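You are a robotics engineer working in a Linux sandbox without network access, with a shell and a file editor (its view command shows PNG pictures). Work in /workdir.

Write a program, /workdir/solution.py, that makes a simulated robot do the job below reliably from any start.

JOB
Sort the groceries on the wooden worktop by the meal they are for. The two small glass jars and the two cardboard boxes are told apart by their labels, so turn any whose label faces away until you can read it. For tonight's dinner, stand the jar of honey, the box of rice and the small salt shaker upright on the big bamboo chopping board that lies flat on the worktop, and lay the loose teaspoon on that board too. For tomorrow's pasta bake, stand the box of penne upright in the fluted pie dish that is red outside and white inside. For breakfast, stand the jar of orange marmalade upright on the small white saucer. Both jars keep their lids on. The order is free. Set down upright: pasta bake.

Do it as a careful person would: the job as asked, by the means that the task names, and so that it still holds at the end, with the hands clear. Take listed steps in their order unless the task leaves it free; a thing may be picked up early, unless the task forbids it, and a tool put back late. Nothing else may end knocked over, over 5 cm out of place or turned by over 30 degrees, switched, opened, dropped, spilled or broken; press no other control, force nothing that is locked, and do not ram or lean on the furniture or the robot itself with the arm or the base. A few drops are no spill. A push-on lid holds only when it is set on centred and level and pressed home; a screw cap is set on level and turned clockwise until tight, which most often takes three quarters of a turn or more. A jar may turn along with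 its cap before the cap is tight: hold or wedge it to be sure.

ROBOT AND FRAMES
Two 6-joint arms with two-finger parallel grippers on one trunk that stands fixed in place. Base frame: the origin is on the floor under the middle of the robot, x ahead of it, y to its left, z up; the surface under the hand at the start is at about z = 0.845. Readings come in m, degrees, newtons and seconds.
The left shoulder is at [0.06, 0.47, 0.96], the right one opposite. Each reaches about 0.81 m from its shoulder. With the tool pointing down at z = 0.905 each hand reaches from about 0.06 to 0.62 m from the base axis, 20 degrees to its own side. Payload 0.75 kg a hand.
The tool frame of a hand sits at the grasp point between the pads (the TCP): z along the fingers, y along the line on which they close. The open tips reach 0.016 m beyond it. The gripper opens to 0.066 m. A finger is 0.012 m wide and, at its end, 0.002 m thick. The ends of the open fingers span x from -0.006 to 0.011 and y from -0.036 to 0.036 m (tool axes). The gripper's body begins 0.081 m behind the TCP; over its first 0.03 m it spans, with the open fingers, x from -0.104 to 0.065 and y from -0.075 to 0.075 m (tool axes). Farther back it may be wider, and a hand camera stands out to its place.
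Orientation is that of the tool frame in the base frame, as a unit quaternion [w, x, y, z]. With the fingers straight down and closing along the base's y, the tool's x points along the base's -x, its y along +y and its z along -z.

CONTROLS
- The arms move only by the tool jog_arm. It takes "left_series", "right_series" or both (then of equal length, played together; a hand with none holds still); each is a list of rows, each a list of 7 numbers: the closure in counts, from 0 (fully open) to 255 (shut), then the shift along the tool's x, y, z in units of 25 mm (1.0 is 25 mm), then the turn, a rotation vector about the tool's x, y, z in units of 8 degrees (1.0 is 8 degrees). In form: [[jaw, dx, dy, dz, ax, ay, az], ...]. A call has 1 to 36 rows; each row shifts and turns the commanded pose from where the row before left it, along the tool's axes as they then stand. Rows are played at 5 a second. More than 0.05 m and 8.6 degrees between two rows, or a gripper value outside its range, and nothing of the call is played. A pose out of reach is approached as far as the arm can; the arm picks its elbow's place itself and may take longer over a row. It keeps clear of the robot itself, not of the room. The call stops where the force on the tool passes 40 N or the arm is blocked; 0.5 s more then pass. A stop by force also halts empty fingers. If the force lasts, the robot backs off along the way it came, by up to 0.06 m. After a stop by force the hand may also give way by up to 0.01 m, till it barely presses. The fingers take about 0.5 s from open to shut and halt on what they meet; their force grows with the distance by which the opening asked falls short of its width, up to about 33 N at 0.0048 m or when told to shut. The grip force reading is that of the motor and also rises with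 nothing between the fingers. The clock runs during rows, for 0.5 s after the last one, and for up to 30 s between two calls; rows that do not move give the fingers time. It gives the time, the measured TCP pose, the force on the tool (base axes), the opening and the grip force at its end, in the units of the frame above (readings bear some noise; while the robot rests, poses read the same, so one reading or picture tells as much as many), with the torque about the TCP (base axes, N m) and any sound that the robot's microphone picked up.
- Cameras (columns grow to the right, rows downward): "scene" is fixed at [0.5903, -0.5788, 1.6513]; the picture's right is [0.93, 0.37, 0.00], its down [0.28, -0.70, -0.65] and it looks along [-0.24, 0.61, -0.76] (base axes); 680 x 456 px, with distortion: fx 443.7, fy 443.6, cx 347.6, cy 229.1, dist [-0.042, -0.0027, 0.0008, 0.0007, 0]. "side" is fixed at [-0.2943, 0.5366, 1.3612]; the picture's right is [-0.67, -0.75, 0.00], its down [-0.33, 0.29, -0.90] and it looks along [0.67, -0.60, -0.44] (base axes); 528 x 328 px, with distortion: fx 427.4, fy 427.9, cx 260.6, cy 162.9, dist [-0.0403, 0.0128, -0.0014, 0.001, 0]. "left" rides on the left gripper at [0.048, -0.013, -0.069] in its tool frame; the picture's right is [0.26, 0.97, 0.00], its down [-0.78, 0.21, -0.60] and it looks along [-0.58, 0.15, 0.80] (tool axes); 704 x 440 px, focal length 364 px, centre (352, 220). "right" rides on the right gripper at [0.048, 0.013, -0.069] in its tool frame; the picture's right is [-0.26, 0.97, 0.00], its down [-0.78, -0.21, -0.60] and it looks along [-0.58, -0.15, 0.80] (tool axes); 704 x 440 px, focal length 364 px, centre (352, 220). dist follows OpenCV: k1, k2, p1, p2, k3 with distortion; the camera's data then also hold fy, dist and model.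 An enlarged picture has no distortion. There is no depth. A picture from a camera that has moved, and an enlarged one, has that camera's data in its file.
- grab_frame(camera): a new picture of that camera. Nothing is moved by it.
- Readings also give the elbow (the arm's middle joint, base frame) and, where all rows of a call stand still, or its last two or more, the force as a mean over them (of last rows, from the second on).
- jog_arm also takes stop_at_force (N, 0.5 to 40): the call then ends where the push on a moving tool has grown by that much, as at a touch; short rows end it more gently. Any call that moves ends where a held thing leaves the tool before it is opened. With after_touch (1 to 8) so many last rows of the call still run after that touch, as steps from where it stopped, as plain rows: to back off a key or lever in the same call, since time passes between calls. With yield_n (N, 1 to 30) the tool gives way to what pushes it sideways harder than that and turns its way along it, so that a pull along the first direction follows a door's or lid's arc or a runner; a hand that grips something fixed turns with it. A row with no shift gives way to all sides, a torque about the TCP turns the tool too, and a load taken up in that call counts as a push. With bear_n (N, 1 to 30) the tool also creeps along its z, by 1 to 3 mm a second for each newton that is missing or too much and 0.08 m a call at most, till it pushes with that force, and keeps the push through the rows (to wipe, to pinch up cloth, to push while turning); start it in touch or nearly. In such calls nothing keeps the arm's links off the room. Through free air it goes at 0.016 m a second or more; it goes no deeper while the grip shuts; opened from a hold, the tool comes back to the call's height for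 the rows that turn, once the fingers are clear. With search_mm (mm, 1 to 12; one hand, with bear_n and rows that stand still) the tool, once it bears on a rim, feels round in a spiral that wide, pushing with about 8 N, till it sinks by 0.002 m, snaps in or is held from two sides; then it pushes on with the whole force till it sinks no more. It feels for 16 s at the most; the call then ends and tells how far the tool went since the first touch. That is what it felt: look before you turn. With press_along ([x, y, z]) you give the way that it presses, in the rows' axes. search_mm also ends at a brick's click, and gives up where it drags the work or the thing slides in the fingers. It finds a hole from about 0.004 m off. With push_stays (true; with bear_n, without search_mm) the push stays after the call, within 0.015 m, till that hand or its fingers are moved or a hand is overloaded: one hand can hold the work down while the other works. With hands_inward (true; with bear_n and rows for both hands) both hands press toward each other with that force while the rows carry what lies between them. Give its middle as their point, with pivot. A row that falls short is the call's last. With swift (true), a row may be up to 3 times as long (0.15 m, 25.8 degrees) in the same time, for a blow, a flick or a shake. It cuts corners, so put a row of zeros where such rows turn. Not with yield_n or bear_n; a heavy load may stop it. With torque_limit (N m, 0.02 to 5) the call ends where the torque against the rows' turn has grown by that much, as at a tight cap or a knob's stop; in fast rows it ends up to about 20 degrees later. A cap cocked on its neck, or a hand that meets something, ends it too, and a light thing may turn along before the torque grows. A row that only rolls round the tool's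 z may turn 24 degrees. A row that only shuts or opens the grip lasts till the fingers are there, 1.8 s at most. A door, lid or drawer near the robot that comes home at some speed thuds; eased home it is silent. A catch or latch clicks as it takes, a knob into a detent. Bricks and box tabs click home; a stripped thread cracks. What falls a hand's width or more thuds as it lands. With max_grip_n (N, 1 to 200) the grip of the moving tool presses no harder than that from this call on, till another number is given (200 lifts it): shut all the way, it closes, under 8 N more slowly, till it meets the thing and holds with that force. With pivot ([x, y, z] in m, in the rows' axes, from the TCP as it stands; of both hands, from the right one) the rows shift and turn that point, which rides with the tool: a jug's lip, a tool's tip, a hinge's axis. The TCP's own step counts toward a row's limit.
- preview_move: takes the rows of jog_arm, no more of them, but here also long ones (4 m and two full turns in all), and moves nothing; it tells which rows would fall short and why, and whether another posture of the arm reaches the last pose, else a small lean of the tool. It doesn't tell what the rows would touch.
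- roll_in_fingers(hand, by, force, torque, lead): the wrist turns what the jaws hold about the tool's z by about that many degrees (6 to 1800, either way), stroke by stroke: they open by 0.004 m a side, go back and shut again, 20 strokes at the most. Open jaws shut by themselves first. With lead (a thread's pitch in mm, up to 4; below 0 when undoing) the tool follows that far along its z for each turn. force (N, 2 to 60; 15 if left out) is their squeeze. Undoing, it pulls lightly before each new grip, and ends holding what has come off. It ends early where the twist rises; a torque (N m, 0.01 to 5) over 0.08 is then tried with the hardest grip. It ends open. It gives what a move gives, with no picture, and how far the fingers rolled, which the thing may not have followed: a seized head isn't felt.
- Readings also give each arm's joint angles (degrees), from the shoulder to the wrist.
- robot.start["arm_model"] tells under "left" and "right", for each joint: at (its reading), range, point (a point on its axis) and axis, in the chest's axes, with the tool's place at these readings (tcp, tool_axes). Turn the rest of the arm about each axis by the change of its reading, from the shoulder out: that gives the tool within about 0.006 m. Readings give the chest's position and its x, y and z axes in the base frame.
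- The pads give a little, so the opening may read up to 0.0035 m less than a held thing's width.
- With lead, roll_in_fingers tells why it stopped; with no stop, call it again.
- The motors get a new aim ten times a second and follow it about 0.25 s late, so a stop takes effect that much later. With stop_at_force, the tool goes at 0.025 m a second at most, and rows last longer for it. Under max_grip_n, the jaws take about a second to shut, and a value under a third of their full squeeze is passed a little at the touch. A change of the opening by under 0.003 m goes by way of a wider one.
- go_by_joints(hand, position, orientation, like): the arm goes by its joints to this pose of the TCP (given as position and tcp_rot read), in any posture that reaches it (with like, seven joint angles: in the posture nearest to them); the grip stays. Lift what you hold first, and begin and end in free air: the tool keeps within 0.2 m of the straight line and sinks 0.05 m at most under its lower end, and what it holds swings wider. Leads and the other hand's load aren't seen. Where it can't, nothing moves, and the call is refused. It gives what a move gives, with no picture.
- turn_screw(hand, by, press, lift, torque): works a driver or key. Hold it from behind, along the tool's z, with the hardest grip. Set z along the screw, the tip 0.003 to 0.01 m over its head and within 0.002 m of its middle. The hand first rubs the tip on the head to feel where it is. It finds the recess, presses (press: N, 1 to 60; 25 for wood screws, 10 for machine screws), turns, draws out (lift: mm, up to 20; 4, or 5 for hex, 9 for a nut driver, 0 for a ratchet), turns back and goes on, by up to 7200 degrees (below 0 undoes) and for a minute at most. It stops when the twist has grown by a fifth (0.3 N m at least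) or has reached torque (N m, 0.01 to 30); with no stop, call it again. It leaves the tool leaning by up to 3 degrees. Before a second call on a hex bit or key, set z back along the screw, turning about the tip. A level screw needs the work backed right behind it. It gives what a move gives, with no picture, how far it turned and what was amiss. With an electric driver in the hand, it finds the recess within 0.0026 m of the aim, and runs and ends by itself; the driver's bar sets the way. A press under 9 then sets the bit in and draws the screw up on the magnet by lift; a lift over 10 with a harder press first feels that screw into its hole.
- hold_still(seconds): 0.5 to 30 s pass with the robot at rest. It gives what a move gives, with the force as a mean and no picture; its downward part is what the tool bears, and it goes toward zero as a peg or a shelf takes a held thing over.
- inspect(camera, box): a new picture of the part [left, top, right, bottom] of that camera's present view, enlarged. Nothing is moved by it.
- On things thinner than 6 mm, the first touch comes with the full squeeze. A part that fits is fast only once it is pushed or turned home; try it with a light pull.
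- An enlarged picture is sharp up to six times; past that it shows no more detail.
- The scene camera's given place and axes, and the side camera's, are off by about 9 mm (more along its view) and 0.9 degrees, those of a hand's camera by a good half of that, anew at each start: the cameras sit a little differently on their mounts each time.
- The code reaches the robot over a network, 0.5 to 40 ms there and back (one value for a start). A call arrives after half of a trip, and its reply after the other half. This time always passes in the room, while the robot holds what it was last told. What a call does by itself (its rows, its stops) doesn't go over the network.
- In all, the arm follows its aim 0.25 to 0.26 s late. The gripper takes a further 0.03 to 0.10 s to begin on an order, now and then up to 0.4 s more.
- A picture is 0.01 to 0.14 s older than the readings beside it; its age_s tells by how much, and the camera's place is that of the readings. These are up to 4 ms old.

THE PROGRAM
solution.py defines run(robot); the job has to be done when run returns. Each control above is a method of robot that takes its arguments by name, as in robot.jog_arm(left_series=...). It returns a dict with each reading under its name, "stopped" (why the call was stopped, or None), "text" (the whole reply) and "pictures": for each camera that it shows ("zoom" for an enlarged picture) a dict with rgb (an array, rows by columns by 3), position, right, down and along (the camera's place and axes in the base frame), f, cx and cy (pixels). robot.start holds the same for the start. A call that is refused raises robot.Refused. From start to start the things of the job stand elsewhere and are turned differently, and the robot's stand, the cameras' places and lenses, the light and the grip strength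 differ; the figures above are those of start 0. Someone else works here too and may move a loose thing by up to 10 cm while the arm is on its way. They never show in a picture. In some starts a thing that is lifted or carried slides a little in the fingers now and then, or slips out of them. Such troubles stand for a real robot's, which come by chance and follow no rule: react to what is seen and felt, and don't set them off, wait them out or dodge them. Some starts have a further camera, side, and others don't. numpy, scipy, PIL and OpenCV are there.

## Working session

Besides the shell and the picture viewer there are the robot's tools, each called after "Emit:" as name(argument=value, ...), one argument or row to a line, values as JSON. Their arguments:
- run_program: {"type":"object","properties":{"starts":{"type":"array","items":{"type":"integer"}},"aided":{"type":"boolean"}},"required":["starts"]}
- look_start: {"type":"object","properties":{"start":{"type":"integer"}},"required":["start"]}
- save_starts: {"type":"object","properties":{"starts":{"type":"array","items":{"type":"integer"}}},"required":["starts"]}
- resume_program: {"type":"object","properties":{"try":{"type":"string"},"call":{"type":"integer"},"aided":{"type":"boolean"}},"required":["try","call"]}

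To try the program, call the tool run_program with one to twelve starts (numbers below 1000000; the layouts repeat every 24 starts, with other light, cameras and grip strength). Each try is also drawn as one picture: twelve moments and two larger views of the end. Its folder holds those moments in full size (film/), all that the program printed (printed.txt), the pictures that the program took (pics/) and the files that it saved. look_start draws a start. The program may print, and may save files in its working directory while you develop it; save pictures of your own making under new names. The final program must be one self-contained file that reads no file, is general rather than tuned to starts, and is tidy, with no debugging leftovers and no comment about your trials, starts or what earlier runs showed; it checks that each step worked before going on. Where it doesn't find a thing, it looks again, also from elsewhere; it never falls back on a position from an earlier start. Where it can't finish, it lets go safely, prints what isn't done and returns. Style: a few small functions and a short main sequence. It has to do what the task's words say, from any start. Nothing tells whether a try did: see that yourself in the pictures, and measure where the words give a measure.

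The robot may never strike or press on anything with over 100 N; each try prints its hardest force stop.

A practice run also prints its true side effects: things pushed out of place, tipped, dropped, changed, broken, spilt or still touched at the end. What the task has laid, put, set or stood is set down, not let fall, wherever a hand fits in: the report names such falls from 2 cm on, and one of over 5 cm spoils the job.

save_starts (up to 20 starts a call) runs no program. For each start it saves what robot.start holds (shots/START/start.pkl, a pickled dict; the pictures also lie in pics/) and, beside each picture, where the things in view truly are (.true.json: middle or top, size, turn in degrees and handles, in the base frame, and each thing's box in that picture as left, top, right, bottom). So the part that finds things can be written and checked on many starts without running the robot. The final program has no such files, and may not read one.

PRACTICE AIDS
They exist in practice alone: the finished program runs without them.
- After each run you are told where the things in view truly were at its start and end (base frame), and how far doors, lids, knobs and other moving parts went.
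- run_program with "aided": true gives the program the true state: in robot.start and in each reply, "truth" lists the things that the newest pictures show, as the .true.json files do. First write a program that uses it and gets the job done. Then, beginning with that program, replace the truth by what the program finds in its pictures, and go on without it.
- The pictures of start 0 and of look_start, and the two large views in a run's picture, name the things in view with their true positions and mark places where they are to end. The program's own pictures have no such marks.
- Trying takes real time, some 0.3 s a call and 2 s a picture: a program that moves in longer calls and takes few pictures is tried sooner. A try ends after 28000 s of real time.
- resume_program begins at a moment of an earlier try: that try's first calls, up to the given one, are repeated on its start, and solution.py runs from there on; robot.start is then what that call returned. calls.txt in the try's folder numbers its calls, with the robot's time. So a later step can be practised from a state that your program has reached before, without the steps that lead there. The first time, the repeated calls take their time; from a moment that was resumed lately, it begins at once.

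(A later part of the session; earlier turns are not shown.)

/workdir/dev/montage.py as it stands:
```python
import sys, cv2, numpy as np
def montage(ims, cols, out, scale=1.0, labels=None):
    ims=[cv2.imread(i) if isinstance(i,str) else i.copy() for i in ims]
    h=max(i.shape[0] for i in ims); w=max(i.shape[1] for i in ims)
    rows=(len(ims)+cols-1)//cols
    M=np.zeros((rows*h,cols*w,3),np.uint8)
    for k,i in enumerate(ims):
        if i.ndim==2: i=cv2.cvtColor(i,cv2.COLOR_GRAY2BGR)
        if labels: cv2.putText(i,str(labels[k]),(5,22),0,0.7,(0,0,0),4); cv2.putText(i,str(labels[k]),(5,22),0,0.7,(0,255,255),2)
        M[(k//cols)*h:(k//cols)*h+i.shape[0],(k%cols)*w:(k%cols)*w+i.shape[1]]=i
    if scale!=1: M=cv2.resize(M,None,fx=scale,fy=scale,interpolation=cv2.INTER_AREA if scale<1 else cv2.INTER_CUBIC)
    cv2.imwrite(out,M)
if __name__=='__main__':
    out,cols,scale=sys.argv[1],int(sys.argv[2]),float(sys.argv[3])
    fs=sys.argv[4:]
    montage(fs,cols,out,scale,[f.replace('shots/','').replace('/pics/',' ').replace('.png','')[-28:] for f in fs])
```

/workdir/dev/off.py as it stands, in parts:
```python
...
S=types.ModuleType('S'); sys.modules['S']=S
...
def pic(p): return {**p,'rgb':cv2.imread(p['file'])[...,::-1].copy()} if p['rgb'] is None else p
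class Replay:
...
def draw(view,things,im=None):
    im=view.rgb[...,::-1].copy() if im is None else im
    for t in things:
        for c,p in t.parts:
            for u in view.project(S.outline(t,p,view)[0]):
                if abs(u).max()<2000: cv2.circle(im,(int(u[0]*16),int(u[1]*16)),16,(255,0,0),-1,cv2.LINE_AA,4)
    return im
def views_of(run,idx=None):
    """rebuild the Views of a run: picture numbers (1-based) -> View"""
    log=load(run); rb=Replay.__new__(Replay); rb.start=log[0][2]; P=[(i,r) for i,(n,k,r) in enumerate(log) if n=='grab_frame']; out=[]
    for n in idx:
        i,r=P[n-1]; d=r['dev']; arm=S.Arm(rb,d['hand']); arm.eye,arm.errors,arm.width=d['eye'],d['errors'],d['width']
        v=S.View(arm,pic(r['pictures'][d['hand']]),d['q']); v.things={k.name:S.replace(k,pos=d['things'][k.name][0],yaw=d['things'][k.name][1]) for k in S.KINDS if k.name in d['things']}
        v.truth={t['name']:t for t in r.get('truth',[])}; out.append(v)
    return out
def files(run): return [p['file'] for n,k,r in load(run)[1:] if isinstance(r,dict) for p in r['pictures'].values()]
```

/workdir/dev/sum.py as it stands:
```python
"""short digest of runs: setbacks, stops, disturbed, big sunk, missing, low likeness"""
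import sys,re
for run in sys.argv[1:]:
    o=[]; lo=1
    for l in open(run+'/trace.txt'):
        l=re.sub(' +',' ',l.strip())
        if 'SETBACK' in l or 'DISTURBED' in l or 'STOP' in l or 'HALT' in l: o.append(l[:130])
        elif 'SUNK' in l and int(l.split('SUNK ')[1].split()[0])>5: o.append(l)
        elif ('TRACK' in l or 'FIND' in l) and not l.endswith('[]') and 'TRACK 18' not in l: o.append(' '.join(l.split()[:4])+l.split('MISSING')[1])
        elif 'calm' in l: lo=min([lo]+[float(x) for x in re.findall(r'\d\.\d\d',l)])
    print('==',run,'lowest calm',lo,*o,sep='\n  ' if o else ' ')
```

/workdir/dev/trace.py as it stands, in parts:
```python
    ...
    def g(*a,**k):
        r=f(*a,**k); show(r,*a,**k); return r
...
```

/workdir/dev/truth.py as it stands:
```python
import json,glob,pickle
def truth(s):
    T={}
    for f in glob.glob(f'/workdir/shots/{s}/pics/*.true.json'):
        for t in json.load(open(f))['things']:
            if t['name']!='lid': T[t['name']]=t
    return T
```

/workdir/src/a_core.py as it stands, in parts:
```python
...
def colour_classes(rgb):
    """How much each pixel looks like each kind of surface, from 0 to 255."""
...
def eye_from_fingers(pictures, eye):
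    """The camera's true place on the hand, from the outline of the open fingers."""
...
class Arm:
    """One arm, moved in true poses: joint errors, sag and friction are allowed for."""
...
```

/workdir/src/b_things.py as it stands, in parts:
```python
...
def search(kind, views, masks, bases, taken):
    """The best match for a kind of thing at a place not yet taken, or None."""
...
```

```bash
cd /workdir && grep -vE "paint|follow|grip|PLAN" runs/018_start32/trace.txt | cut -c1-260 | head -24; echo ...; grep -E "fit " runs/018_start32/trace.txt | cut -c1-140 | tail -32; python3 dev/sum.py runs/018_start3[3-9] | tr '\n' ' ' | sed 's/==/\n/g; s/  */ /g'
```

```text
[58 p18] TRACK 18  MISSING ['penne', 'rice', 'marmalade', 'honey', 'pie dish', 'saucer', 'salt', 'board', 'teaspoon']
[58 p18] LABELDIR marmalade 18 355 true 356.0
[58 p18] LABELDIR honey 18 180 true 184.0
[58 p18] FIND 18 penne 0.36 e(1,2) | rice 0.49 e(2,3) | marma 0.48 e(-2,-1) | honey 0.47 e(1,5) | pie d 0.57 e(4,2) | sauce 0.63 e(1,3) | salt 0.53 e(1,3) | board 0.34 e(2,3) | teasp 0.65 e(2,4) MISSING []
[58 p18] LABEL penne says penne
[58 p18] LABEL rice says rice
[58 p18] LABEL honey says honey
[62 p19]   fit penne 0.18 e(-6,-7) shift [-7.7 -9.9  0. ] -1.2 errs [ -1.15  -1.5    1.89   2.26   0.38 -11.65]
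[62 p19] SETBACK it is not where it was seen
[70 p21] TRACK 2 rice 0.52 e(2,3) | marma 0.55 e(-1,1) | honey 0.61 e(2,4) | pie d 0.57 e(4,2) | sauce 0.65 e(3,1) | salt 0.62 e(1,0) | teasp 0.62 e(4,3) MISSING ['penne', 'board']
[88 p27] TRACK 6 rice 0.53 e(2,3) | marma 0.41 e(-2,1) | honey 0.52 e(2,2) | pie d 0.51 e(2,2) | sauce 0.51 e(2,2) | salt 0.45 e(2,1) | board 0.33 e(2,3) | teasp 0.66 e(2,3) MISSING ['penne']
[88 p27] FIND 6 penne 0.36 e(1,2) | rice 0.53 e(2,3) | marma 0.41 e(-2,1) | honey 0.52 e(2,2) | pie d 0.51 e(2,2) | sauce 0.51 e(2,2) | salt 0.45 e(2,1) | board 0.33 e(2,3) | teasp 0.66 e(2,3) MISSING []
[92 p28]   fit penne 0.18 e(-7,-6) shift [-8.1 -7.5  0. ] -2.8 errs [ -1.21  -1.52   1.35   1.76   0.65 -10.96]
[92 p28] SETBACK it is not where it was seen
[100 p30] TRACK 2 rice 0.51 e(2,3) | marma 0.57 e(-0,1) | honey 0.56 e(1,4) | pie d 0.55 e(4,2) | sauce 0.71 e(2,2) | salt 0.66 e(2,1) | teasp 0.65 e(4,3) MISSING ['penne', 'board']
[118 p36] TRACK 6 rice 0.54 e(3,3) | marma 0.41 e(-2,1) | honey 0.49 e(2,2) | pie d 0.50 e(2,2) | sauce 0.53 e(2,2) | salt 0.46 e(2,1) | board 0.33 e(2,3) | teasp 0.68 e(2,3) MISSING ['penne']
[118 p36] FIND 6 penne 0.35 e(1,2) | rice 0.54 e(3,3) | marma 0.41 e(-2,1) | honey 0.49 e(2,2) | pie d 0.50 e(2,2) | sauce 0.53 e(2,2) | salt 0.46 e(2,1) | board 0.33 e(2,3) | teasp 0.68 e(2,3) MISSING []
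[122 p37]   fit penne 0.22 e(-7,-5) shift [-8.5 -7.5  0. ] -0.4 errs [ -1.12  -1.37   1.11   1.57   0.69 -10.87]
[125 p38]   fit penne 0.16 e(-5,-4) shift [2.  1.2 0. ] 0.1 errs [ -0.83  -1.25   1.13   1.71   0.24 -10.8 ]
[125 p38] SETBACK it is not where it was seen
[133 p40] TRACK 2 rice 0.55 e(3,3) | marma 0.61 e(-0,1) | honey 0.61 e(2,4) | pie d 0.57 e(4,2) | sauce 0.67 e(2,2) | salt 0.63 e(2,1) | board 0.32 e(3,4) | teasp 0.64 e(4,3) MISSING ['penne']
[151 p46] TRACK 6 rice 0.55 e(3,3) | marma 0.43 e(-2,1) | honey 0.53 e(2,2) | pie d 0.51 e(2,2) | sauce 0.53 e(2,2) | salt 0.45 e(2,1) | board 0.35 e(2,3) | teasp 0.67 e(2,4) MISSING ['penne']
[151 p46] FIND 6 penne 0.37 e(1,2) | rice 0.55 e(3,3) | marma 0.43 e(-2,1) | honey 0.53 e(2,2) | pie d 0.51 e(2,2) | sauce 0.53 e(2,2) | salt 0.45 e(2,1) | board 0.35 e(2,3) | teasp 0.67 e(2,4) MISSING []
[155 p47]   fit penne 0.21 e(-6,-4) shift [-7.3 -5.8  0. ] -2.0 errs [ -0.88  -1.18   0.82   1.48   0.42 -10.55]
...
[218 p66]   fit penne 0.20 e(-6,-4) shift [-7.5 -6.   0. ] -0.3 errs [ -0.85  -0.99   0.49   1.28   0.59 -10.47]
[248 p75]   fit penne 0.18 e(-5,-4) shift [-6.2 -6.4  0. ] -0.7 errs [ -0.86  -0.82   0.37   1.32   0.6  -10.56]
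[278 p84]   fit penne 0.21 e(-5,-4) shift [-6.6 -6.   0. ] -0.3 errs [ -0.89  -0.74   0.23   1.31   0.75 -10.38]
[281 p85]   fit penne 0.19 e(-3,-3) shift [2.  0.6 0. ] 0.4 errs [ -0.76  -0.74   0.19   1.25   0.51 -10.21]
[311 p94]   fit rice 0.24 e(3,3) shift [ 0.2 -0.6  0. ] 0.0 errs [-0.46  0.21  0.09  0.11 -0.35  1.19]
[318 p96]   fit rice 0.39 e(4,-7) shift [ 0.  -9.1  0.2] 0.5 errs [-0.44  0.22  0.1   0.17 -0.41  1.24]
[323 p98]   fit rice 0.38 e(-6,9) shift [-4.2  3.2  8.8] 1.5 errs [-0.44  0.22  0.1   0.17 -0.41  1.24]
[344 p101]   fit marma 0.36 e(6,4) shift [6.8 2.3 0. ] 0.0 errs [-1.26  0.02  1.07  1.51 -1.21 -9.39]
[347 p102]   fit marma 0.58 e(5,3) shift [-0.9 -0.6  0. ] 0.0 errs [-1.26 -0.08  1.34  1.39 -1.54 -9.51]
[354 p104]   fit marma 0.63 e(6,3) shift [0.4 3.2 2.6] 0.0 errs [-1.2  -0.25  1.54  1.38 -1.73 -9.45]
[359 p106]   fit marma 0.52 e(4,-4) shift [-2.7 -3.   1.8] 0.0 errs [-1.2  -0.25  1.54  1.38 -1.73 -9.45]
[381 p109]   fit marma 0.67 e(4,-1) shift [ 3.8 -1.8  0. ] 0.0 errs [ -0.77  -0.44   0.9    0.83   1.9  -10.95]
[389 p112]   fit marma 0.33 e(-4,13) shift [-3.7 12.4  0. ] 0.0 errs [ -0.87  -0.48   0.4    3.3    0.56 -10.73]
[392 p113]   fit marma 0.35 e(-0,16) shift [3.8 2.7 0. ] 0.0 errs [-1.2  -0.32  0.4   4.11 -0.52 -9.29]
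[458 p134]   fit marma 0.34 e(-0,14) shift [ 0.7 13.7  0. ] 0.0 errs [ -1.32  -0.34   0.17   3.67   0.12 -10.39]
[461 p135]   fit marma 0.33 e(1,14) shift [ 1.3 -0.3  0. ] 0.0 errs [-1.62 -0.24  0.29  3.87 -0.49 -9.96]
[468 p137]   fit marma 0.63 e(-1,10) shift [-3.4  0.2  8.6] 0.0 errs [ -1.79  -0.26   0.39   4.09  -0.85 -10.23]
[473 p139]   fit marma 0.50 e(2,11) shift [-2.8 -1.9  5. ] 0.0 errs [ -1.87  -0.02   0.66   3.46  -1.39 -10.47]
[551 p160]   fit honey 0.30 e(3,2) shift [-0.1 -0.8  0. ] 0.0 errs [-0.4  -0.15  0.56  0.55 -1.02  0.91]
[558 p162]   fit honey 0.78 e(2,3) shift [-0.6  0.9 -3. ] 0.0 errs [-0.42 -0.15  0.56  0.55 -1.03  0.84]
[563 p164]   fit honey 0.80 e(2,3) shift [-0.4  1.1 -2.8] 0.0 errs [-0.41 -0.09  0.57  0.5  -1.09  0.94]
[586 p167]   fit teasp 0.00 e(-72,30) shift [-21.2 -21.2   0. ] -17.4 errs [-0.27 -0.05  0.4  -0.17 -0.69  1.4 ]
[617 p176]   fit honey 0.04 e(15,18) shift [ 5.2 -8.3  0. ] 0.0 errs [-0.35  0.09  0.23  0.36 -0.88  1.11]
[683 p197]   fit honey 0.30 e(4,3) shift [-2.2  1.9  0. ] 0.0 errs [-0.38 -0.09  0.48  0.46 -1.06  0.98]
[686 p198]   fit honey 0.29 e(2,4) shift [-1.7  0.9  0. ] 0.0 errs [-0.42 -0.07  0.49  0.59 -1.11  0.93]
[693 p200]   fit honey 0.77 e(2,3) shift [ 1.5 -0.6 -6.9] 0.0 errs [-0.44 -0.08  0.5   0.55 -1.04  0.94]
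[698 p202]   fit honey 0.77 e(2,3) shift [ 1.3 -1.3 -5.4] 0.0 errs [-0.43 -0.09  0.51  0.53 -1.13  0.95]
[722 p205]   fit teasp 0.47 e(2,3) shift [-1.  -0.8  0. ] -0.6 errs [-0.51 -0.03  0.48  0.28 -0.91  1.22]
[729 p207]   fit teasp 0.41 e(3,5) shift [-0.7  1.7 -2.8] -0.1 errs [-0.49 -0.03  0.51  0.3  -0.95  1.2 ]
[734 p209]   fit teasp 0.47 e(4,0) shift [ 2.1 -3.3  2.5] 0.1 errs [-0.39 -0.09  0.56  0.15 -1.06  1.37]
[759 p212]   fit salt 0.25 e(3,2) shift [2.1 0.  0. ] 0.0 errs [-0.35 -0.1   0.35  0.36 -0.84  1.27]
[766 p214]   fit salt 0.15 e(9,0) shift [ 6.2 -2.8 -9.1] 0.0 errs [-0.35 -0.1   0.35  0.36 -0.84  1.27]

 runs/018_start33 lowest calm 0.76 
 runs/018_start34 lowest calm 0.77 [171 p41] STOP jog_arm stopped in row 1 (right hand): the force on the tool passed its limit at 41 N (the readings are from after [171 p41] follow 2 HALT at [ 0.276 -0.276 0.928] off [-0.2 -0.2 14.7] dq [-0.1 -2.1 -0.9 0.1 1.8 -0.2] F [-2. -3. -1.] w 61.7 [172 p41] STOP jog_arm stopped in row 1 (right hand): the force on the tool passed its limit at 42 N (the readings are from after [172 p41] follow 2 HALT at [ 0.276 -0.276 0.926] off [ 1.9 1.4 16.1] dq [-0.1 -2.4 -0.9 0.1 1.1 -0.2] F [4. 3. 3.] w 62.2 [324 p75] SUNK 7 [0, [0.889, 0.977]] 0.891 
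 runs/018_start35 lowest calm 0.76 [233 p59] SUNK 6 [0, [0.883, 0.979]] 0.882 
 runs/018_start36 lowest calm 0.61 
 runs/018_start37 lowest calm 0.82 [182 p45] STOP jog_arm stopped in row 11 (left hand): the held thing left the tool; the commanded pose is now the measured one [182 p45] follow 12 HALT at [0.541 0.273 0.977] off [-41.8 -22.5 -0.8] dq [ 5.3 -4.7 7.1 -2.7 -1. 6.6] F [13. -8. -1.] w 0.1 [182 p45] SETBACK it slipped out of the fingers [191 p47] TRACK 2 ['honey'] [209 p53] TRACK 6 ['honey'] [266 p67] SUNK 6 [2, [0.881, 0.899]] 0.881 
 runs/018_start38 lowest calm 0.85 
 runs/018_start39 lowest calm 0.87 [272 p65] SUNK 8 [0, [0.88, 0.894]] 0.881 
```

```bash
cd /workdir && python3 - <<'EOF'
import sys; sys.path.insert(0,'dev')
from off import *
F=files('018_start32')
montage([F[i] for i in (0,1,2,4,6,8,9,10,11,13,15,17,18,19,20,21)],4,'view/m.png',0.6,[i+1 for i in (0,1,2,4,6,8,9,10,11,13,15,17,18,19,20,21)])
EOF
```

```text
(no output)
```

View /workdir/view/m.png

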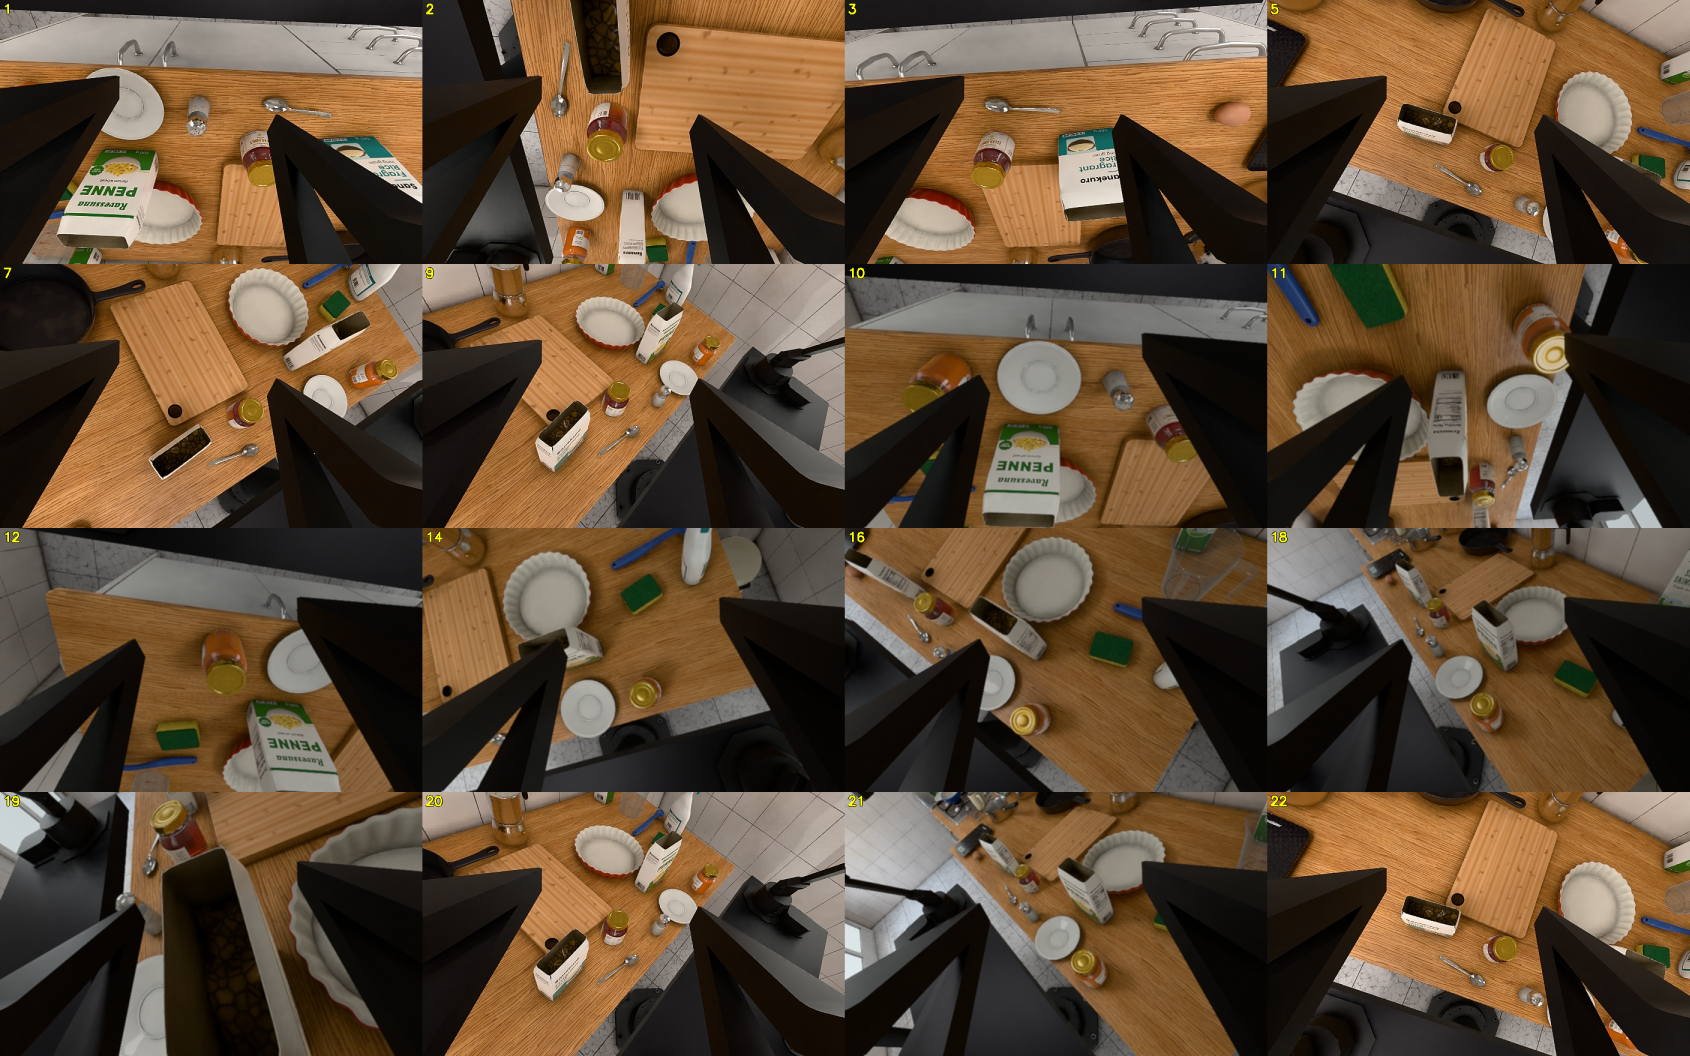

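```bash
cd /workdir && cat > dev/eye.py <<'EOF'
from off import *
from scipy import ndimage
from scipy.spatial.transform import Rotation as R
def wood(rgb):
    h,s,v=cv2.split(cv2.cvtColor(cv2.blur(rgb,(5,5)).astype(np.float32)/255,cv2.COLOR_RGB2HSV)); m=(abs(h-30)<10)&(abs(s-.62)<.2)&(v>.22)
    return np.median(rgb[m],0)
ims=[]
for run in sys.argv[1:]:
    try: rb=Replay(run)
    except Exception: continue
    P=[r['pictures'] for n,k,r in rb.log if n=='grab_frame']; o=[]
    for h,ps in (('left',P[3:9]),('right',P[12:18])):
        ps=[pic(p[h]) for p in ps]; arm=S.Arm(rb,h); e=S.eye_from_fingers(ps,arm.eye); W=np.array([wood(p['rgb']) for p in ps])
        m=np.median(W,0)
        o.append('%3.0f-%3.0f g%.2f b%.2f %4.1fmm %3.1f°'%(W[:,0].min(),W[:,0].max(),m[1]/m[0],m[2]/m[0],np.linalg.norm(e[0]-arm.eye[0])*1e3,np.degrees(R.from_matrix(e[1]@arm.eye[1].T).magnitude())))
        if run=='018_start32': red=np.percentile([p["rgb"][..., 0] for p in ps], 75, axis=0); ims+=[np.uint8(red),np.uint8(red>110)*255]
    print(run[9:].rjust(3),' | '.join(o))
if ims: montage(ims,2,'view/m.png',.6)
EOF
python3 dev/eye.py $(ls runs | grep -E "^01[45678]_")
```

```text
 10 163-177 g0.66 b0.35 10.1mm 0.5° | 155-186 g0.68 b0.36  5.0mm 0.6°
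 12 161-187 g0.68 b0.38  7.9mm 0.6° | 133-162 g0.68 b0.34  5.3mm 0.5°
 13 154-167 g0.69 b0.38 12.3mm 0.4° | 159-186 g0.67 b0.36 11.9mm 0.6°
 14 151-192 g0.73 b0.41  9.0mm 0.8° | 143-163 g0.68 b0.36  5.5mm 0.2°
  6 155-172 g0.67 b0.37  8.6mm 0.3° | 162-169 g0.67 b0.35  8.7mm 0.8°
  8 174-193 g0.70 b0.38  6.3mm 0.5° | 151-178 g0.68 b0.37  5.2mm 0.3°
  9 159-178 g0.70 b0.38  4.8mm 0.6° | 139-154 g0.71 b0.36  6.7mm 0.3°
 11 163-198 g0.72 b0.44 10.6mm 0.8° | 150-168 g0.69 b0.38  6.1mm 0.6°
 15 173-199 g0.72 b0.43  9.9mm 0.3° | 153-177 g0.67 b0.36  4.6mm 0.6°
 16 174-190 g0.68 b0.40  6.4mm 0.3° | 149-174 g0.66 b0.36  5.7mm 0.5°
 17 171-185 g0.68 b0.36  4.5mm 0.5° | 160-181 g0.67 b0.35 12.7mm 0.4°
  6 155-172 g0.67 b0.37  8.6mm 0.3° | 162-169 g0.67 b0.35  8.7mm 0.8°
  7 147-182 g0.71 b0.40  5.3mm 0.6° | 151-178 g0.66 b0.34  8.9mm 0.1°
 17 166-185 g0.68 b0.35  4.5mm 0.4° | 160-181 g0.67 b0.35 12.7mm 0.4°
 18 163-191 g0.71 b0.41 10.2mm 0.4° | 164-191 g0.69 b0.38  8.3mm 0.6°
 19 151-177 g0.68 b0.36  6.3mm 0.5° | 148-169 g0.68 b0.36  4.3mm 0.6°
 20 164-183 g0.64 b0.33  3.8mm 0.9° | 160-185 g0.68 b0.36  4.0mm 1.0°
 21 178-198 g0.68 b0.39  1.9mm 0.5° | 117-128 g0.68 b0.35  3.5mm 0.1°
 22 163-192 g0.74 b0.44  9.4mm 0.3° | 137-163 g0.67 b0.36  4.0mm 0.5°
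 23 158-182 g0.67 b0.36  5.0mm 0.6° | 149-157 g0.66 b0.33  6.4mm 0.5°
  6 155-168 g0.67 b0.36  8.6mm 0.3° | 163-169 g0.67 b0.35  8.6mm 0.7°
 24 170-185 g0.69 b0.38  6.5mm 0.3° | 174-191 g0.65 b0.34  6.7mm 1.1°
 25 168-211 g0.70 b0.37  8.2mm 0.4° | 138-160 g0.67 b0.32 10.8mm 0.5°
 26 159-187 g0.68 b0.37 13.5mm 0.3° | 139-161 g0.67 b0.35  3.5mm 0.6°
 27 154-181 g0.69 b0.38 11.7mm 0.9° | 155-170 g0.73 b0.40  9.8mm 0.5°
 28 170-197 g0.68 b0.36  5.0mm 0.5° | 135-153 g0.67 b0.33  5.7mm 0.8°
 29 137-160 g0.69 b0.37  5.4mm 0.8° | 134-154 g0.71 b0.38  6.8mm 0.3°
 30 151-175 g0.67 b0.34  9.8mm 0.3° | 153-161 g0.67 b0.32  6.3mm 0.5°
 31 173-193 g0.67 b0.37  4.8mm 0.4° | 162-177 g0.67 b0.34  2.8mm 0.7°
 32 162-189 g0.66 b0.34  6.9mm 0.3° | 110-131 g0.68 b0.34 12.7mm 8.6°
 33 146-163 g0.72 b0.41  7.3mm 0.8° | 145-153 g0.70 b0.37  5.0mm 0.2°
 34 147-173 g0.68 b0.35  3.5mm 0.9° | 152-178 g0.66 b0.35  3.3mm 0.5°
 35 145-159 g0.72 b0.44  4.0mm 1.0° | 144-185 g0.68 b0.38  8.2mm 0.6°
 36 199-213 g0.68 b0.38  9.3mm 0.7° | 159-176 g0.69 b0.35 11.5mm 0.2°
 37 166-175 g0.65 b0.35  9.7mm 0.6° | 162-167 g0.66 b0.35  5.5mm 0.6°
 38 172-206 g0.69 b0.38  7.3mm 1.1° | 119-133 g0.66 b0.32  5.6mm 1.1°
 39 153-170 g0.67 b0.35  6.1mm 1.1° | 156-173 g0.68 b0.34  7.2mm 0.4°
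```

View /workdir/view/m.png

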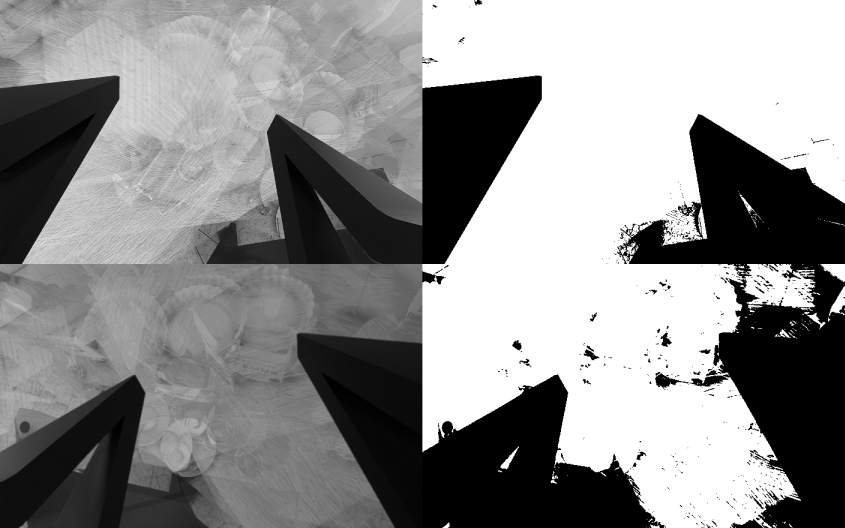

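```bash
cd /workdir && awk -F'[][ ]' '$2>=556 && $2<=790' runs/018_start32/trace.txt | grep -vE "paint|PLAN|follow 2 |grip" | sed 's/penne.*| honey/honey/; s/| pie d.*| salt/| salt/; s/errs.*//; s/dq.*F/F/' | cut -c1-170 | grep -vE "follow [0-9]+  at" ; grep -A16 "^\[159 " runs/018_start34/trace.txt | grep follow | cut -c1-140; python3 - <<'EOF'
import sys; sys.path.insert(0,'dev')
from off import *
idx=[160,167,176,197,212,214]
V=views_of('018_start32',idx)
F=files('018_start32')
montage([draw(v,v.things.values()) for v in V]+[F[i] for i in (215,216,217)],3,'view/m.png',0.75,idx+[216,217,218])
EOF
```

```text
[558 p162]   fit honey 0.78 e(2,3) shift [-0.6  0.9 -3. ] 0.0 
[558 p162]   SUNK 1 [0, [0.881, 0.977]] 0.881
[561 p163] calm penne 0.97 rice 0.97 marma 0.95 pie d 0.98 sauce 0.97 salt 0.93 board 0.97 teasp 0.93
[563 p164]   fit honey 0.80 e(2,3) shift [-0.4  1.1 -2.8] 0.0 
[563 p164]   SUNK 1 [0, [0.882, 0.978]] 0.882
[581 p166] TRACK 2 honey 0.52 e(11,18) | salt 0.64 e(1,3) | board 0.35 e(3,3) | teasp 0.71 e(2,4) MISSING []
[586 p167]   fit teasp 0.00 e(-72,30) shift [-21.2 -21.2   0. ] -17.4 
[586 p167] SETBACK it is not where it was seen
[595 p169] TRACK 2 honey 0.77 e(13,24) | salt 0.65 e(2,3) | board 0.36 e(2,3) MISSING ['teaspoon']
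[613 p175] TRACK 6 honey 0.39 e(10,26) | salt 0.44 e(2,1) | board 0.37 e(3,3) MISSING ['teaspoon']
[613 p175] FIND 6 honey 0.39 e(10,26) | salt 0.44 e(2,1) | board 0.37 e(3,3) | teasp 0.66 e(3,3) MISSING []
[617 p176]   fit honey 0.04 e(15,18) shift [ 5.2 -8.3  0. ] 0.0 
[617 p176] SETBACK it is not where it was seen
[625 p178] TRACK 2 penne 0.43 e(1,2) | rice 0.50 e(2,2) | marma 0.61 e(1,6) | salt 0.65 e(1,3) | board 0.34 e(2,3) | teasp 0.65 e(3,4) MISSING ['honey']
[643 p184] TRACK 6 penne 0.39 e(1,2) | rice 0.43 e(3,2) | marma 0.46 e(2,5) | salt 0.44 e(2,1) | board 0.37 e(3,3) | teasp 0.67 e(3,3) MISSING ['honey']
[643 p184] FIND 6 penne 0.39 e(1,2) | rice 0.43 e(3,2) | marma 0.46 e(2,5) | salt 0.44 e(2,1) | board 0.37 e(3,3) | teasp 0.67 e(3,3) MISSING ['honey']
[679 p196] TRACK 16 penne 0.34 e(2,2) | rice 0.40 e(3,2) | marma 0.38 e(2,4) | salt 0.44 e(2,3) | board 0.38 e(2,3) | teasp 0.52 e(3,3) MISSING ['honey']
[679 p196] LABELDIR honey 16 165 true 185.0
[679 p196] FIND 16 honey 0.33 e(6,1) | salt 0.44 e(2,3) | board 0.38 e(2,3) | teasp 0.52 e(3,3) MISSING []
[683 p197]   fit honey 0.30 e(4,3) shift [-2.2  1.9  0. ] 0.0 
[686 p198]   fit honey 0.29 e(2,4) shift [-1.7  0.9  0. ] 0.0 
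[688 p199] calm penne 0.97 rice 0.99 marma 0.92 pie d 0.98 sauce 0.95 salt 0.91 board 0.98 teasp 0.90
[693 p200]   fit honey 0.77 e(2,3) shift [ 1.5 -0.6 -6.9] 0.0 
[693 p200]   SUNK 5 [0, [0.877, 0.973]] 0.881
[696 p201] calm penne 0.98 rice 0.99 marma 0.94 pie d 0.99 sauce 0.97 salt 0.94 board 0.99 teasp 0.90
[698 p202]   fit honey 0.77 e(2,3) shift [ 1.3 -1.3 -5.4] 0.0 
[698 p202]   SUNK 3 [0, [0.883, 0.98]] 0.886
[717 p204] TRACK 2 honey 0.76 e(13,23) | salt 0.64 e(1,2) | board 0.36 e(2,2) | teasp 0.63 e(3,4) MISSING []
[722 p205]   fit teasp 0.47 e(2,3) shift [-1.  -0.8  0. ] -0.6 
[724 p206] calm penne 0.99 rice 0.99 marma 0.99 honey 0.98 pie d 0.99 sauce 0.99 salt 0.97 board 0.99
[729 p207]   fit teasp 0.41 e(3,5) shift [-0.7  1.7 -2.8] -0.1 
[729 p207]   SUNK 1 [11, [0.877, 0.898]] 0.881
[732 p208] calm penne 0.98 rice 0.99 marma 0.98 honey 0.97 pie d 0.98 sauce 0.99 salt 0.93 board 0.98
[734 p209]   fit teasp 0.47 e(4,0) shift [ 2.1 -3.3  2.5] 0.1 
[734 p209]   SUNK 0 [11, [0.879, 0.9]] 0.882
[755 p211] TRACK 2 honey 0.76 e(13,23) | salt 0.63 e(1,2) | board 0.37 e(2,4) | teasp 0.46 e(3,3) MISSING []
[759 p212]   fit salt 0.25 e(3,2) shift [2.1 0.  0. ] 0.0 
[761 p213] calm penne 1.00 rice 1.00 marma 0.98 honey 1.00 pie d 1.00 sauce 0.99 board 1.00 teasp 0.99
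[766 p214]   fit salt 0.15 e(9,0) shift [ 6.2 -2.8 -9.1] 0.0 
[766 p214]   SUNK 7 [0, [0.903, 0.991]] 0.903
[767 p214]    STOP jog_arm stopped in row 10 (left hand): the held thing left the tool; the commanded pose is now the measured one
[767 p214]     follow 16 HALT at [0.59  0.161 0.975] off [-131.5  -58.    -5.9] F [ 11. -13.  -1.] w 0.0
[767 p214] SETBACK it slipped out of the fingers
[776 p216] TRACK 2 honey 0.76 e(13,23) | pie d 0.70 e(3,2) | sauce 0.63 e(2,3) | board 0.36 e(2,4) | teasp 0.43 e(4,2) MISSING ['salt']
[159 p41]     follow 2  at [ 0.276 -0.276  0.952] off [-0.5 -0.4  0.4] dq [-0.1 -0.1  0.   0.2  0.2 -0.2] F [-0.  1.  2.] w 60.1
[160 p41]     follow 2  at [ 0.276 -0.276  0.95 ] off [-0.1 -0.3  0.7] dq [-0.1 -0.1 -0.1  0.2  0.2 -0.2] F [1. 1. 6.] w 60.1
[161 p41]     follow 2  at [ 0.276 -0.276  0.948] off [ 0.3 -0.3  2.4] dq [-0.1 -0.2 -0.3  0.1  0.4 -0.2] F [ 3.  1. 13.] w 60.1
[162 p41]     follow 2  at [ 0.276 -0.276  0.946] off [ 0.4 -0.4  4. ] dq [-0.2 -0.4 -0.4  0.2  0.6 -0.2] F [ 4.  5. 16.] w 60.1
[163 p41]     follow 2  at [ 0.276 -0.276  0.944] off [ 0.5 -0.1  4.7] dq [-0.1 -0.5 -0.4  0.1  0.6 -0.1] F [ 2.  3. 17.] w 60.5
[164 p41]     follow 2  at [ 0.276 -0.276  0.942] off [ 0.2 -0.4  5.8] dq [-0.3 -0.8 -0.4  0.3  0.7 -0.3] F [ 1.  2. 18.] w 60.3
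[165 p41]     follow 2  at [ 0.276 -0.276  0.94 ] off [1.  0.4 6.6] dq [-0.2 -0.9 -0.4  0.2  0.4 -0.2] F [-0. -1. 18.] w 60.3
[166 p41]     follow 2  at [ 0.276 -0.276  0.938] off [ 0.4 -0.1  7.2] dq [-0.2 -1.1 -0.3  0.1  0.5 -0.1] F [ 0. -1. 20.] w 60.3
[167 p41]     follow 2  at [ 0.276 -0.276  0.936] off [0.4 0.  8.9] dq [-0.1 -1.3 -0.5  0.1  0.9 -0.1] F [-1. -1. 24.] w 60.4
[168 p41]     follow 2  at [ 0.276 -0.276  0.934] off [ 0.4 -0.2 10.4] dq [-0.2 -1.4 -0.7  0.1  1.2 -0.2] F [-2. -2. 31.] w 60.2
[169 p41]     follow 2  at [ 0.276 -0.276  0.932] off [ 0.4 -0.3 11.5] dq [-0.1 -1.6 -0.7  0.1  1.3 -0.2] F [-2. -3. 36.] w 60.4
[170 p41]     follow 2  at [ 0.276 -0.276  0.93 ] off [ 0.4 -0.3 12.9] dq [-0.2 -1.9 -0.8  0.1  1.4 -0.3] F [-3. -3. 37.] w 60.7
[171 p41]     follow 2 HALT at [ 0.276 -0.276  0.928] off [-0.2 -0.2 14.7] dq [-0.1 -2.1 -0.9  0.1  1.8 -0.2] F [-2. -3. -1.] w 61.7
[172 p41]     follow 2 HALT at [ 0.276 -0.276  0.926] off [ 1.9  1.4 16.1] dq [-0.1 -2.4 -0.9  0.1  1.1 -0.2] F [4. 3. 3.] w 62.2
[173 p41]     follow 2  at [ 0.278 -0.275  0.942] off [-0.2 -0.5  0.5] dq [-0.1  0.  -0.1  0.   0.4 -0.2] F [-0.  1. -5.] w 61.6
```

View /workdir/view/m.png

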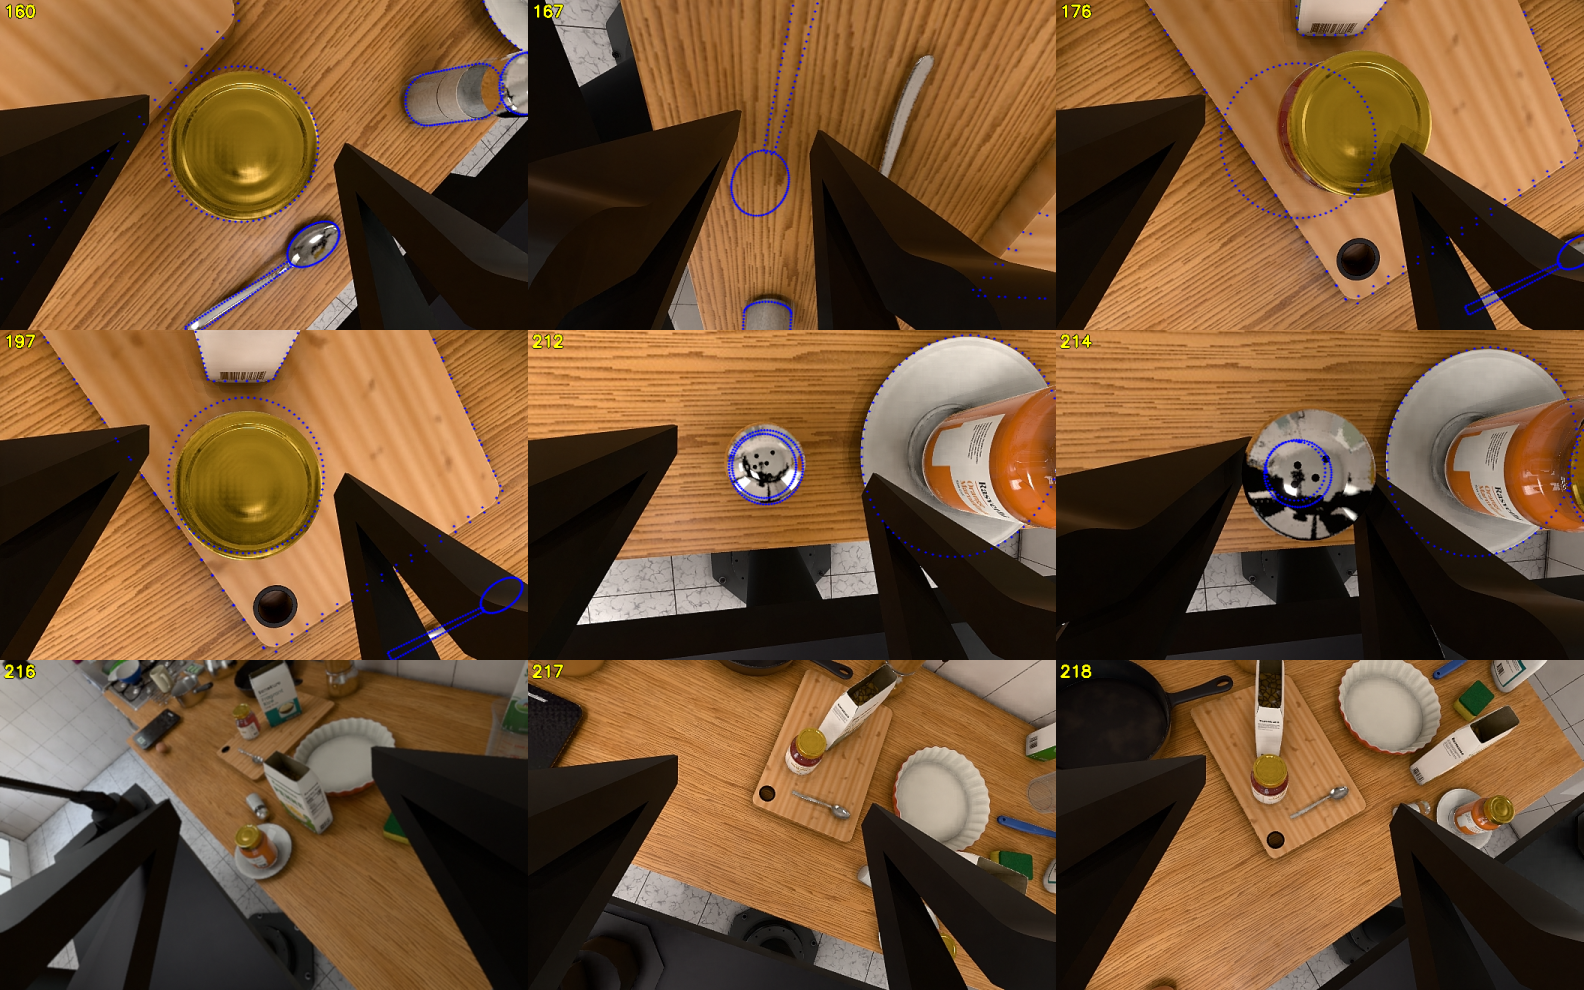

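```bash
cd /workdir && cat > dev/low.py <<'EOF'
import sys,re,numpy as np
np.set_printoptions(suppress=True,linewidth=200,precision=1)
Q=[];hov={}
for run in sys.argv[1:]:
    cur=[];nm=None;held=False
    for l in open(run+'/trace.txt'):
        if ' fit ' in l:
            nm=l.split('fit ')[1].split()[0]
            if not held: hov.setdefault(nm,[]).append(float(l.split('fit ')[1].split()[1]))
        if 'grip' in l: held='grip 0 ' in l
        m=re.search(r'follow 2 .*at \[(.*?)\] off \[(.*?)\].*F \[(.*?)\]',l)
        if m: cur.append([float(g.split()[2]) for g in m.groups()])
        else:
            if len(cur)>4: Q.append((run[5:],nm,np.array(cur[:-1])))
            cur=[]
for k,v in hov.items(): print(k,np.sort(v)[:12].tolist(),np.median(v))
print(len(Q)); R=[]
for run,nm,c in Q:
    lag=c[:,1]-np.minimum.accumulate(c[:,1]); d3=c[3:,1]-c[:-3,1]
    R.append((lag[:-4].max(initial=0),d3[:-3].max(initial=0),lag[-1],c[-1,2],run,nm,c))
R.sort(key=lambda r:-r[0])
for r in R[:14]: print(r[4],r[5],r[6][:,1],r[6][:,2])
print('final lag',np.percentile([r[2] for r in R],[0,5,50,95,100]),'final F',np.percentile([r[3] for r in R],[0,5,50,95,100]))
EOF
python3 dev/low.py runs/01[678]_*
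```

```text
penne [0.13, 0.16, 0.17, 0.18, 0.18, 0.18, 0.19, 0.2, 0.21, 0.21, 0.21, 0.22] 0.31
rice [0.24, 0.24, 0.25, 0.28, 0.28, 0.29, 0.29, 0.3, 0.3, 0.3, 0.31, 0.32] 0.33
marma [0.31, 0.33, 0.33, 0.33, 0.33, 0.33, 0.33, 0.34, 0.34, 0.35, 0.35, 0.35] 0.42
honey [0.04, 0.26, 0.26, 0.27, 0.27, 0.27, 0.28, 0.28, 0.28, 0.28, 0.29, 0.29] 0.32
teasp [0.0, 0.45, 0.46, 0.46, 0.47, 0.49, 0.5, 0.51, 0.51, 0.51, 0.51, 0.52] 0.55
salt [0.25, 0.31, 0.32, 0.34, 0.34, 0.35, 0.36, 0.36, 0.36, 0.36, 0.37, 0.38] 0.43
168
018_start34 marma [ 0.1  0.1 -0.2  0.   0.2  0.4  0.7  2.4  4.   4.7  5.8  6.6  7.2  8.9 10.4 11.5] [ 2.  2.  2.  3.  2.  2.  6. 13. 16. 17. 18. 18. 20. 24. 31. 36.]
017_start25 teasp [-4.4  1.3  1.5  0.7  1.9  1.7  1.9  1.4  2.2  3.9  5.9  7.9] [ 0.  6.  6.  5.  5.  4.  5.  5.  5.  8. 13. 14.]
018_start39 teasp [-0.8 -0.1 -1.1  0.1 -0.3  0.2  0.3  1.9  3.8  3.9  5.9  7.9  9.8] [ 5.  6.  4.  6.  5.  6.  5. 10. 14. 16. 18. 17. 18.]
017_start28 honey [ 0.7  2.3  1.4  2.9  2.6  4.3  4.3  4.3  5.5  5.6  7.5  9.5 11.4] [-0.  0. -0.  2.  1.  0.  1.  1.  1.  5. 10. 14. 16.]
018_start35 honey [-4.4 -1.4  0.3 -0.1 -1.1  0.1  0.3  2.2  4.1  5.8] [ 1.  3.  1.  2.  2.  2.  4.  4.  8. 11.]
016_start6 teasp [ 2.2 -5.  -5.8 -5.  -3.2 -3.3 -4.9 -3.3 -2.5 -1.1 -0.6  1.3  2.9  5. ] [-3. -2.  2.  5.  6.  5.  4.  5.  5.  4.  8.  7. 14. 12.]
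018_start38 salt [ 1.4  1.1  1.9  3.1  4.4  4.3  5.1  5.5  7.4  9.2 11.1] [ 5.  5.  6.  5.  5.  5.  5.  5.  7. 12. 14.]
016_start21 teasp [-2.5 -0.1 -1.4  0.2  0.9  0.4  1.  -0.9  0.1  2.1  3.7] [5. 6. 4. 4. 7. 6. 6. 5. 4. 6. 9.]
016_start19 teasp [-1.2 -0.7 -0.7 -1.3 -1.6 -1.3 -1.7 -3.7 -2.2 -1.1 -0.4  0.7  2.3  4.   6. ] [ 5.  6.  6.  3.  5.  5.  5.  5.  4.  6.  6.  6.  8. 12. 14.]
018_start33 honey [-0.9 -1.3  0.4  1.7  2.   1.9  1.5  2.4  3.4  5.4  7.3] [-1. -0. -2.  0.  2.  2.  2.  2.  5. 11. 14.]
018_start34 teasp [-1.5 -0.6  0.3  0.4  1.4  0.8  1.4  0.5  0.9  1.5  2.2  4.   5.9  7.3] [ 1.  2.  4.  4.  7.  7.  6.  4.  4.  4.  6. 12. 13. 17.]
016_start20 penne [-0.1 -2.  -0.4  0.8  2.1  3.9  5.1  7.1] [ 0.  0. -0.  2.  5.  6.  9. 12.]
017_start31 honey [1.1 0.1 0.9 2.2 1.9 2.1 2.2 2.5 1.9 3.9 5.8 7.3] [ 2.  0.  1.  2.  2.  1.  2.  1.  0.  9. 11. 16.]
017_start27 salt [ 0.3  1.  -0.3  0.2  1.9  1.3  2.7  4.7  6.6] [5. 4. 4. 5. 5. 6. 8. 9. 6.]
final lag [ 4.5  4.8  6.1  9.  12.3] final F [ 1.  4. 11. 20. 36.]
```

```bash
cd /workdir && grep -h "calm" runs/018_start36/trace.txt | grep -E "0\.[67]" | cut -c1-140; cat dev/like.py; cat > dev/gain.py <<'EOF'
from off import *
for run in sys.argv[1:]:
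    F=files(run); o=[]
    for fs in (F[3:9],F[12:18]):
        I=[cv2.imread(f)[...,::-1] for f in fs]; L=[]
        for rgb in I:
            w=S.colour_classes(rgb)['wood']>128; L.append(np.median(rgb[w][:,0]))
        red=np.percentile([i[...,0] for i in I],75,axis=0)
        o.append('%.0f %.2f %.2f'%(np.mean(L),L[-1]/np.mean(L),np.median(red[100:300,280:420])/L[-1]))
    print(*o,sep=' | ',end=' || ')
EOF
python3 dev/gain.py $(ls runs | grep -E "^01[678]_")
```

```text
[222 p56] calm penne 0.94 rice 0.95 marma 0.89 pie d 0.93 sauce 0.95 salt 0.93 board 0.95 teasp 0.61
from off import *
K={k.name:k for k in S.KINDS}; S.View.read_grain=lambda s:None
lo=[];mv=[]
for run in sys.argv[1:]:
    log=load(run); rb=Replay.__new__(Replay); rb.start=log[0][2]; last={}; o=[]
    for i,(n,k,r) in enumerate(log):
        if n!='grab_frame': continue
        (h,p),=r['pictures'].items()
        if 'check' not in r: last[h]=p; continue
        d=r['check']; arm=S.Arm(rb,h); arm.eye,arm.errors,arm.width=d['eye'],d['errors'],d['width']; v=S.View(arm,pic(last[h]),d['q'])
        held=[S.replace(K[n],pos=p_,yaw=y) for n,p_,y in d['held']]; m,=S.masked([v],held); now=pic(p)['rgb']
        L={n:S.likeness(v.rgb,now,m*S.silhouette(S.replace(K[n],pos=a,yaw=y),v)) for n,(a,y) in d['things'].items() if n!=held[0].name}
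        n=min(L,key=L.get); o.append('%d:%s %.2f'%(i,n[:4],L[n]))
        if np.linalg.norm(held[0].pos-held[1].pos)>.05: mv.append('%s %.2f'%(held[0].name[:4],S.likeness(v.rgb,now,S.masked([v],held[1:])[0]*S.silhouette(held[0],v))))
    print(run,*o)
print('really moved:',*mv)
177 0.94 1.20 | 170 0.97 1.12 || 181 1.06 1.03 | 176 1.09 0.96 || 166 1.01 1.12 | 157 1.00 1.10 || 174 0.98 1.16 | 170 1.02 1.06 || 192 1.03 1.05 | 124 1.00 1.13 || 179 1.07 1.02 | 152 1.08 1.03 || 172 1.00 1.09 | 154 0.99 1.08 || 162 1.02 1.02 | 166 0.99 1.09 || 180 0.99 1.15 | 184 1.01 1.05 || 180 0.93 1.19 | 148 1.03 1.05 || 174 0.97 1.20 | 152 1.02 1.07 || 164 1.11 1.05 | 165 1.04 1.06 || 180 0.97 1.16 | 142 0.99 1.13 || 153 0.98 1.18 | 147 1.05 1.06 || 165 0.92 1.08 | 157 1.01 1.09 || 182 1.01 1.12 | 170 1.04 1.05 || 172 0.97 1.12 | 122 0.91 1.19 || 153 1.03 1.05 | 150 1.01 1.14 || 162 1.07 1.06 | 168 1.07 1.06 || 157 1.01 1.08 | 165 1.01 1.15 || 205 1.01 1.08 | 170 1.03 1.10 || 172 1.00 1.12 | 165 0.99 1.11 || 191 1.04 1.07 | 127 0.98 1.15 || 163 1.00 1.06 | 169 1.02 1.06 || 
```

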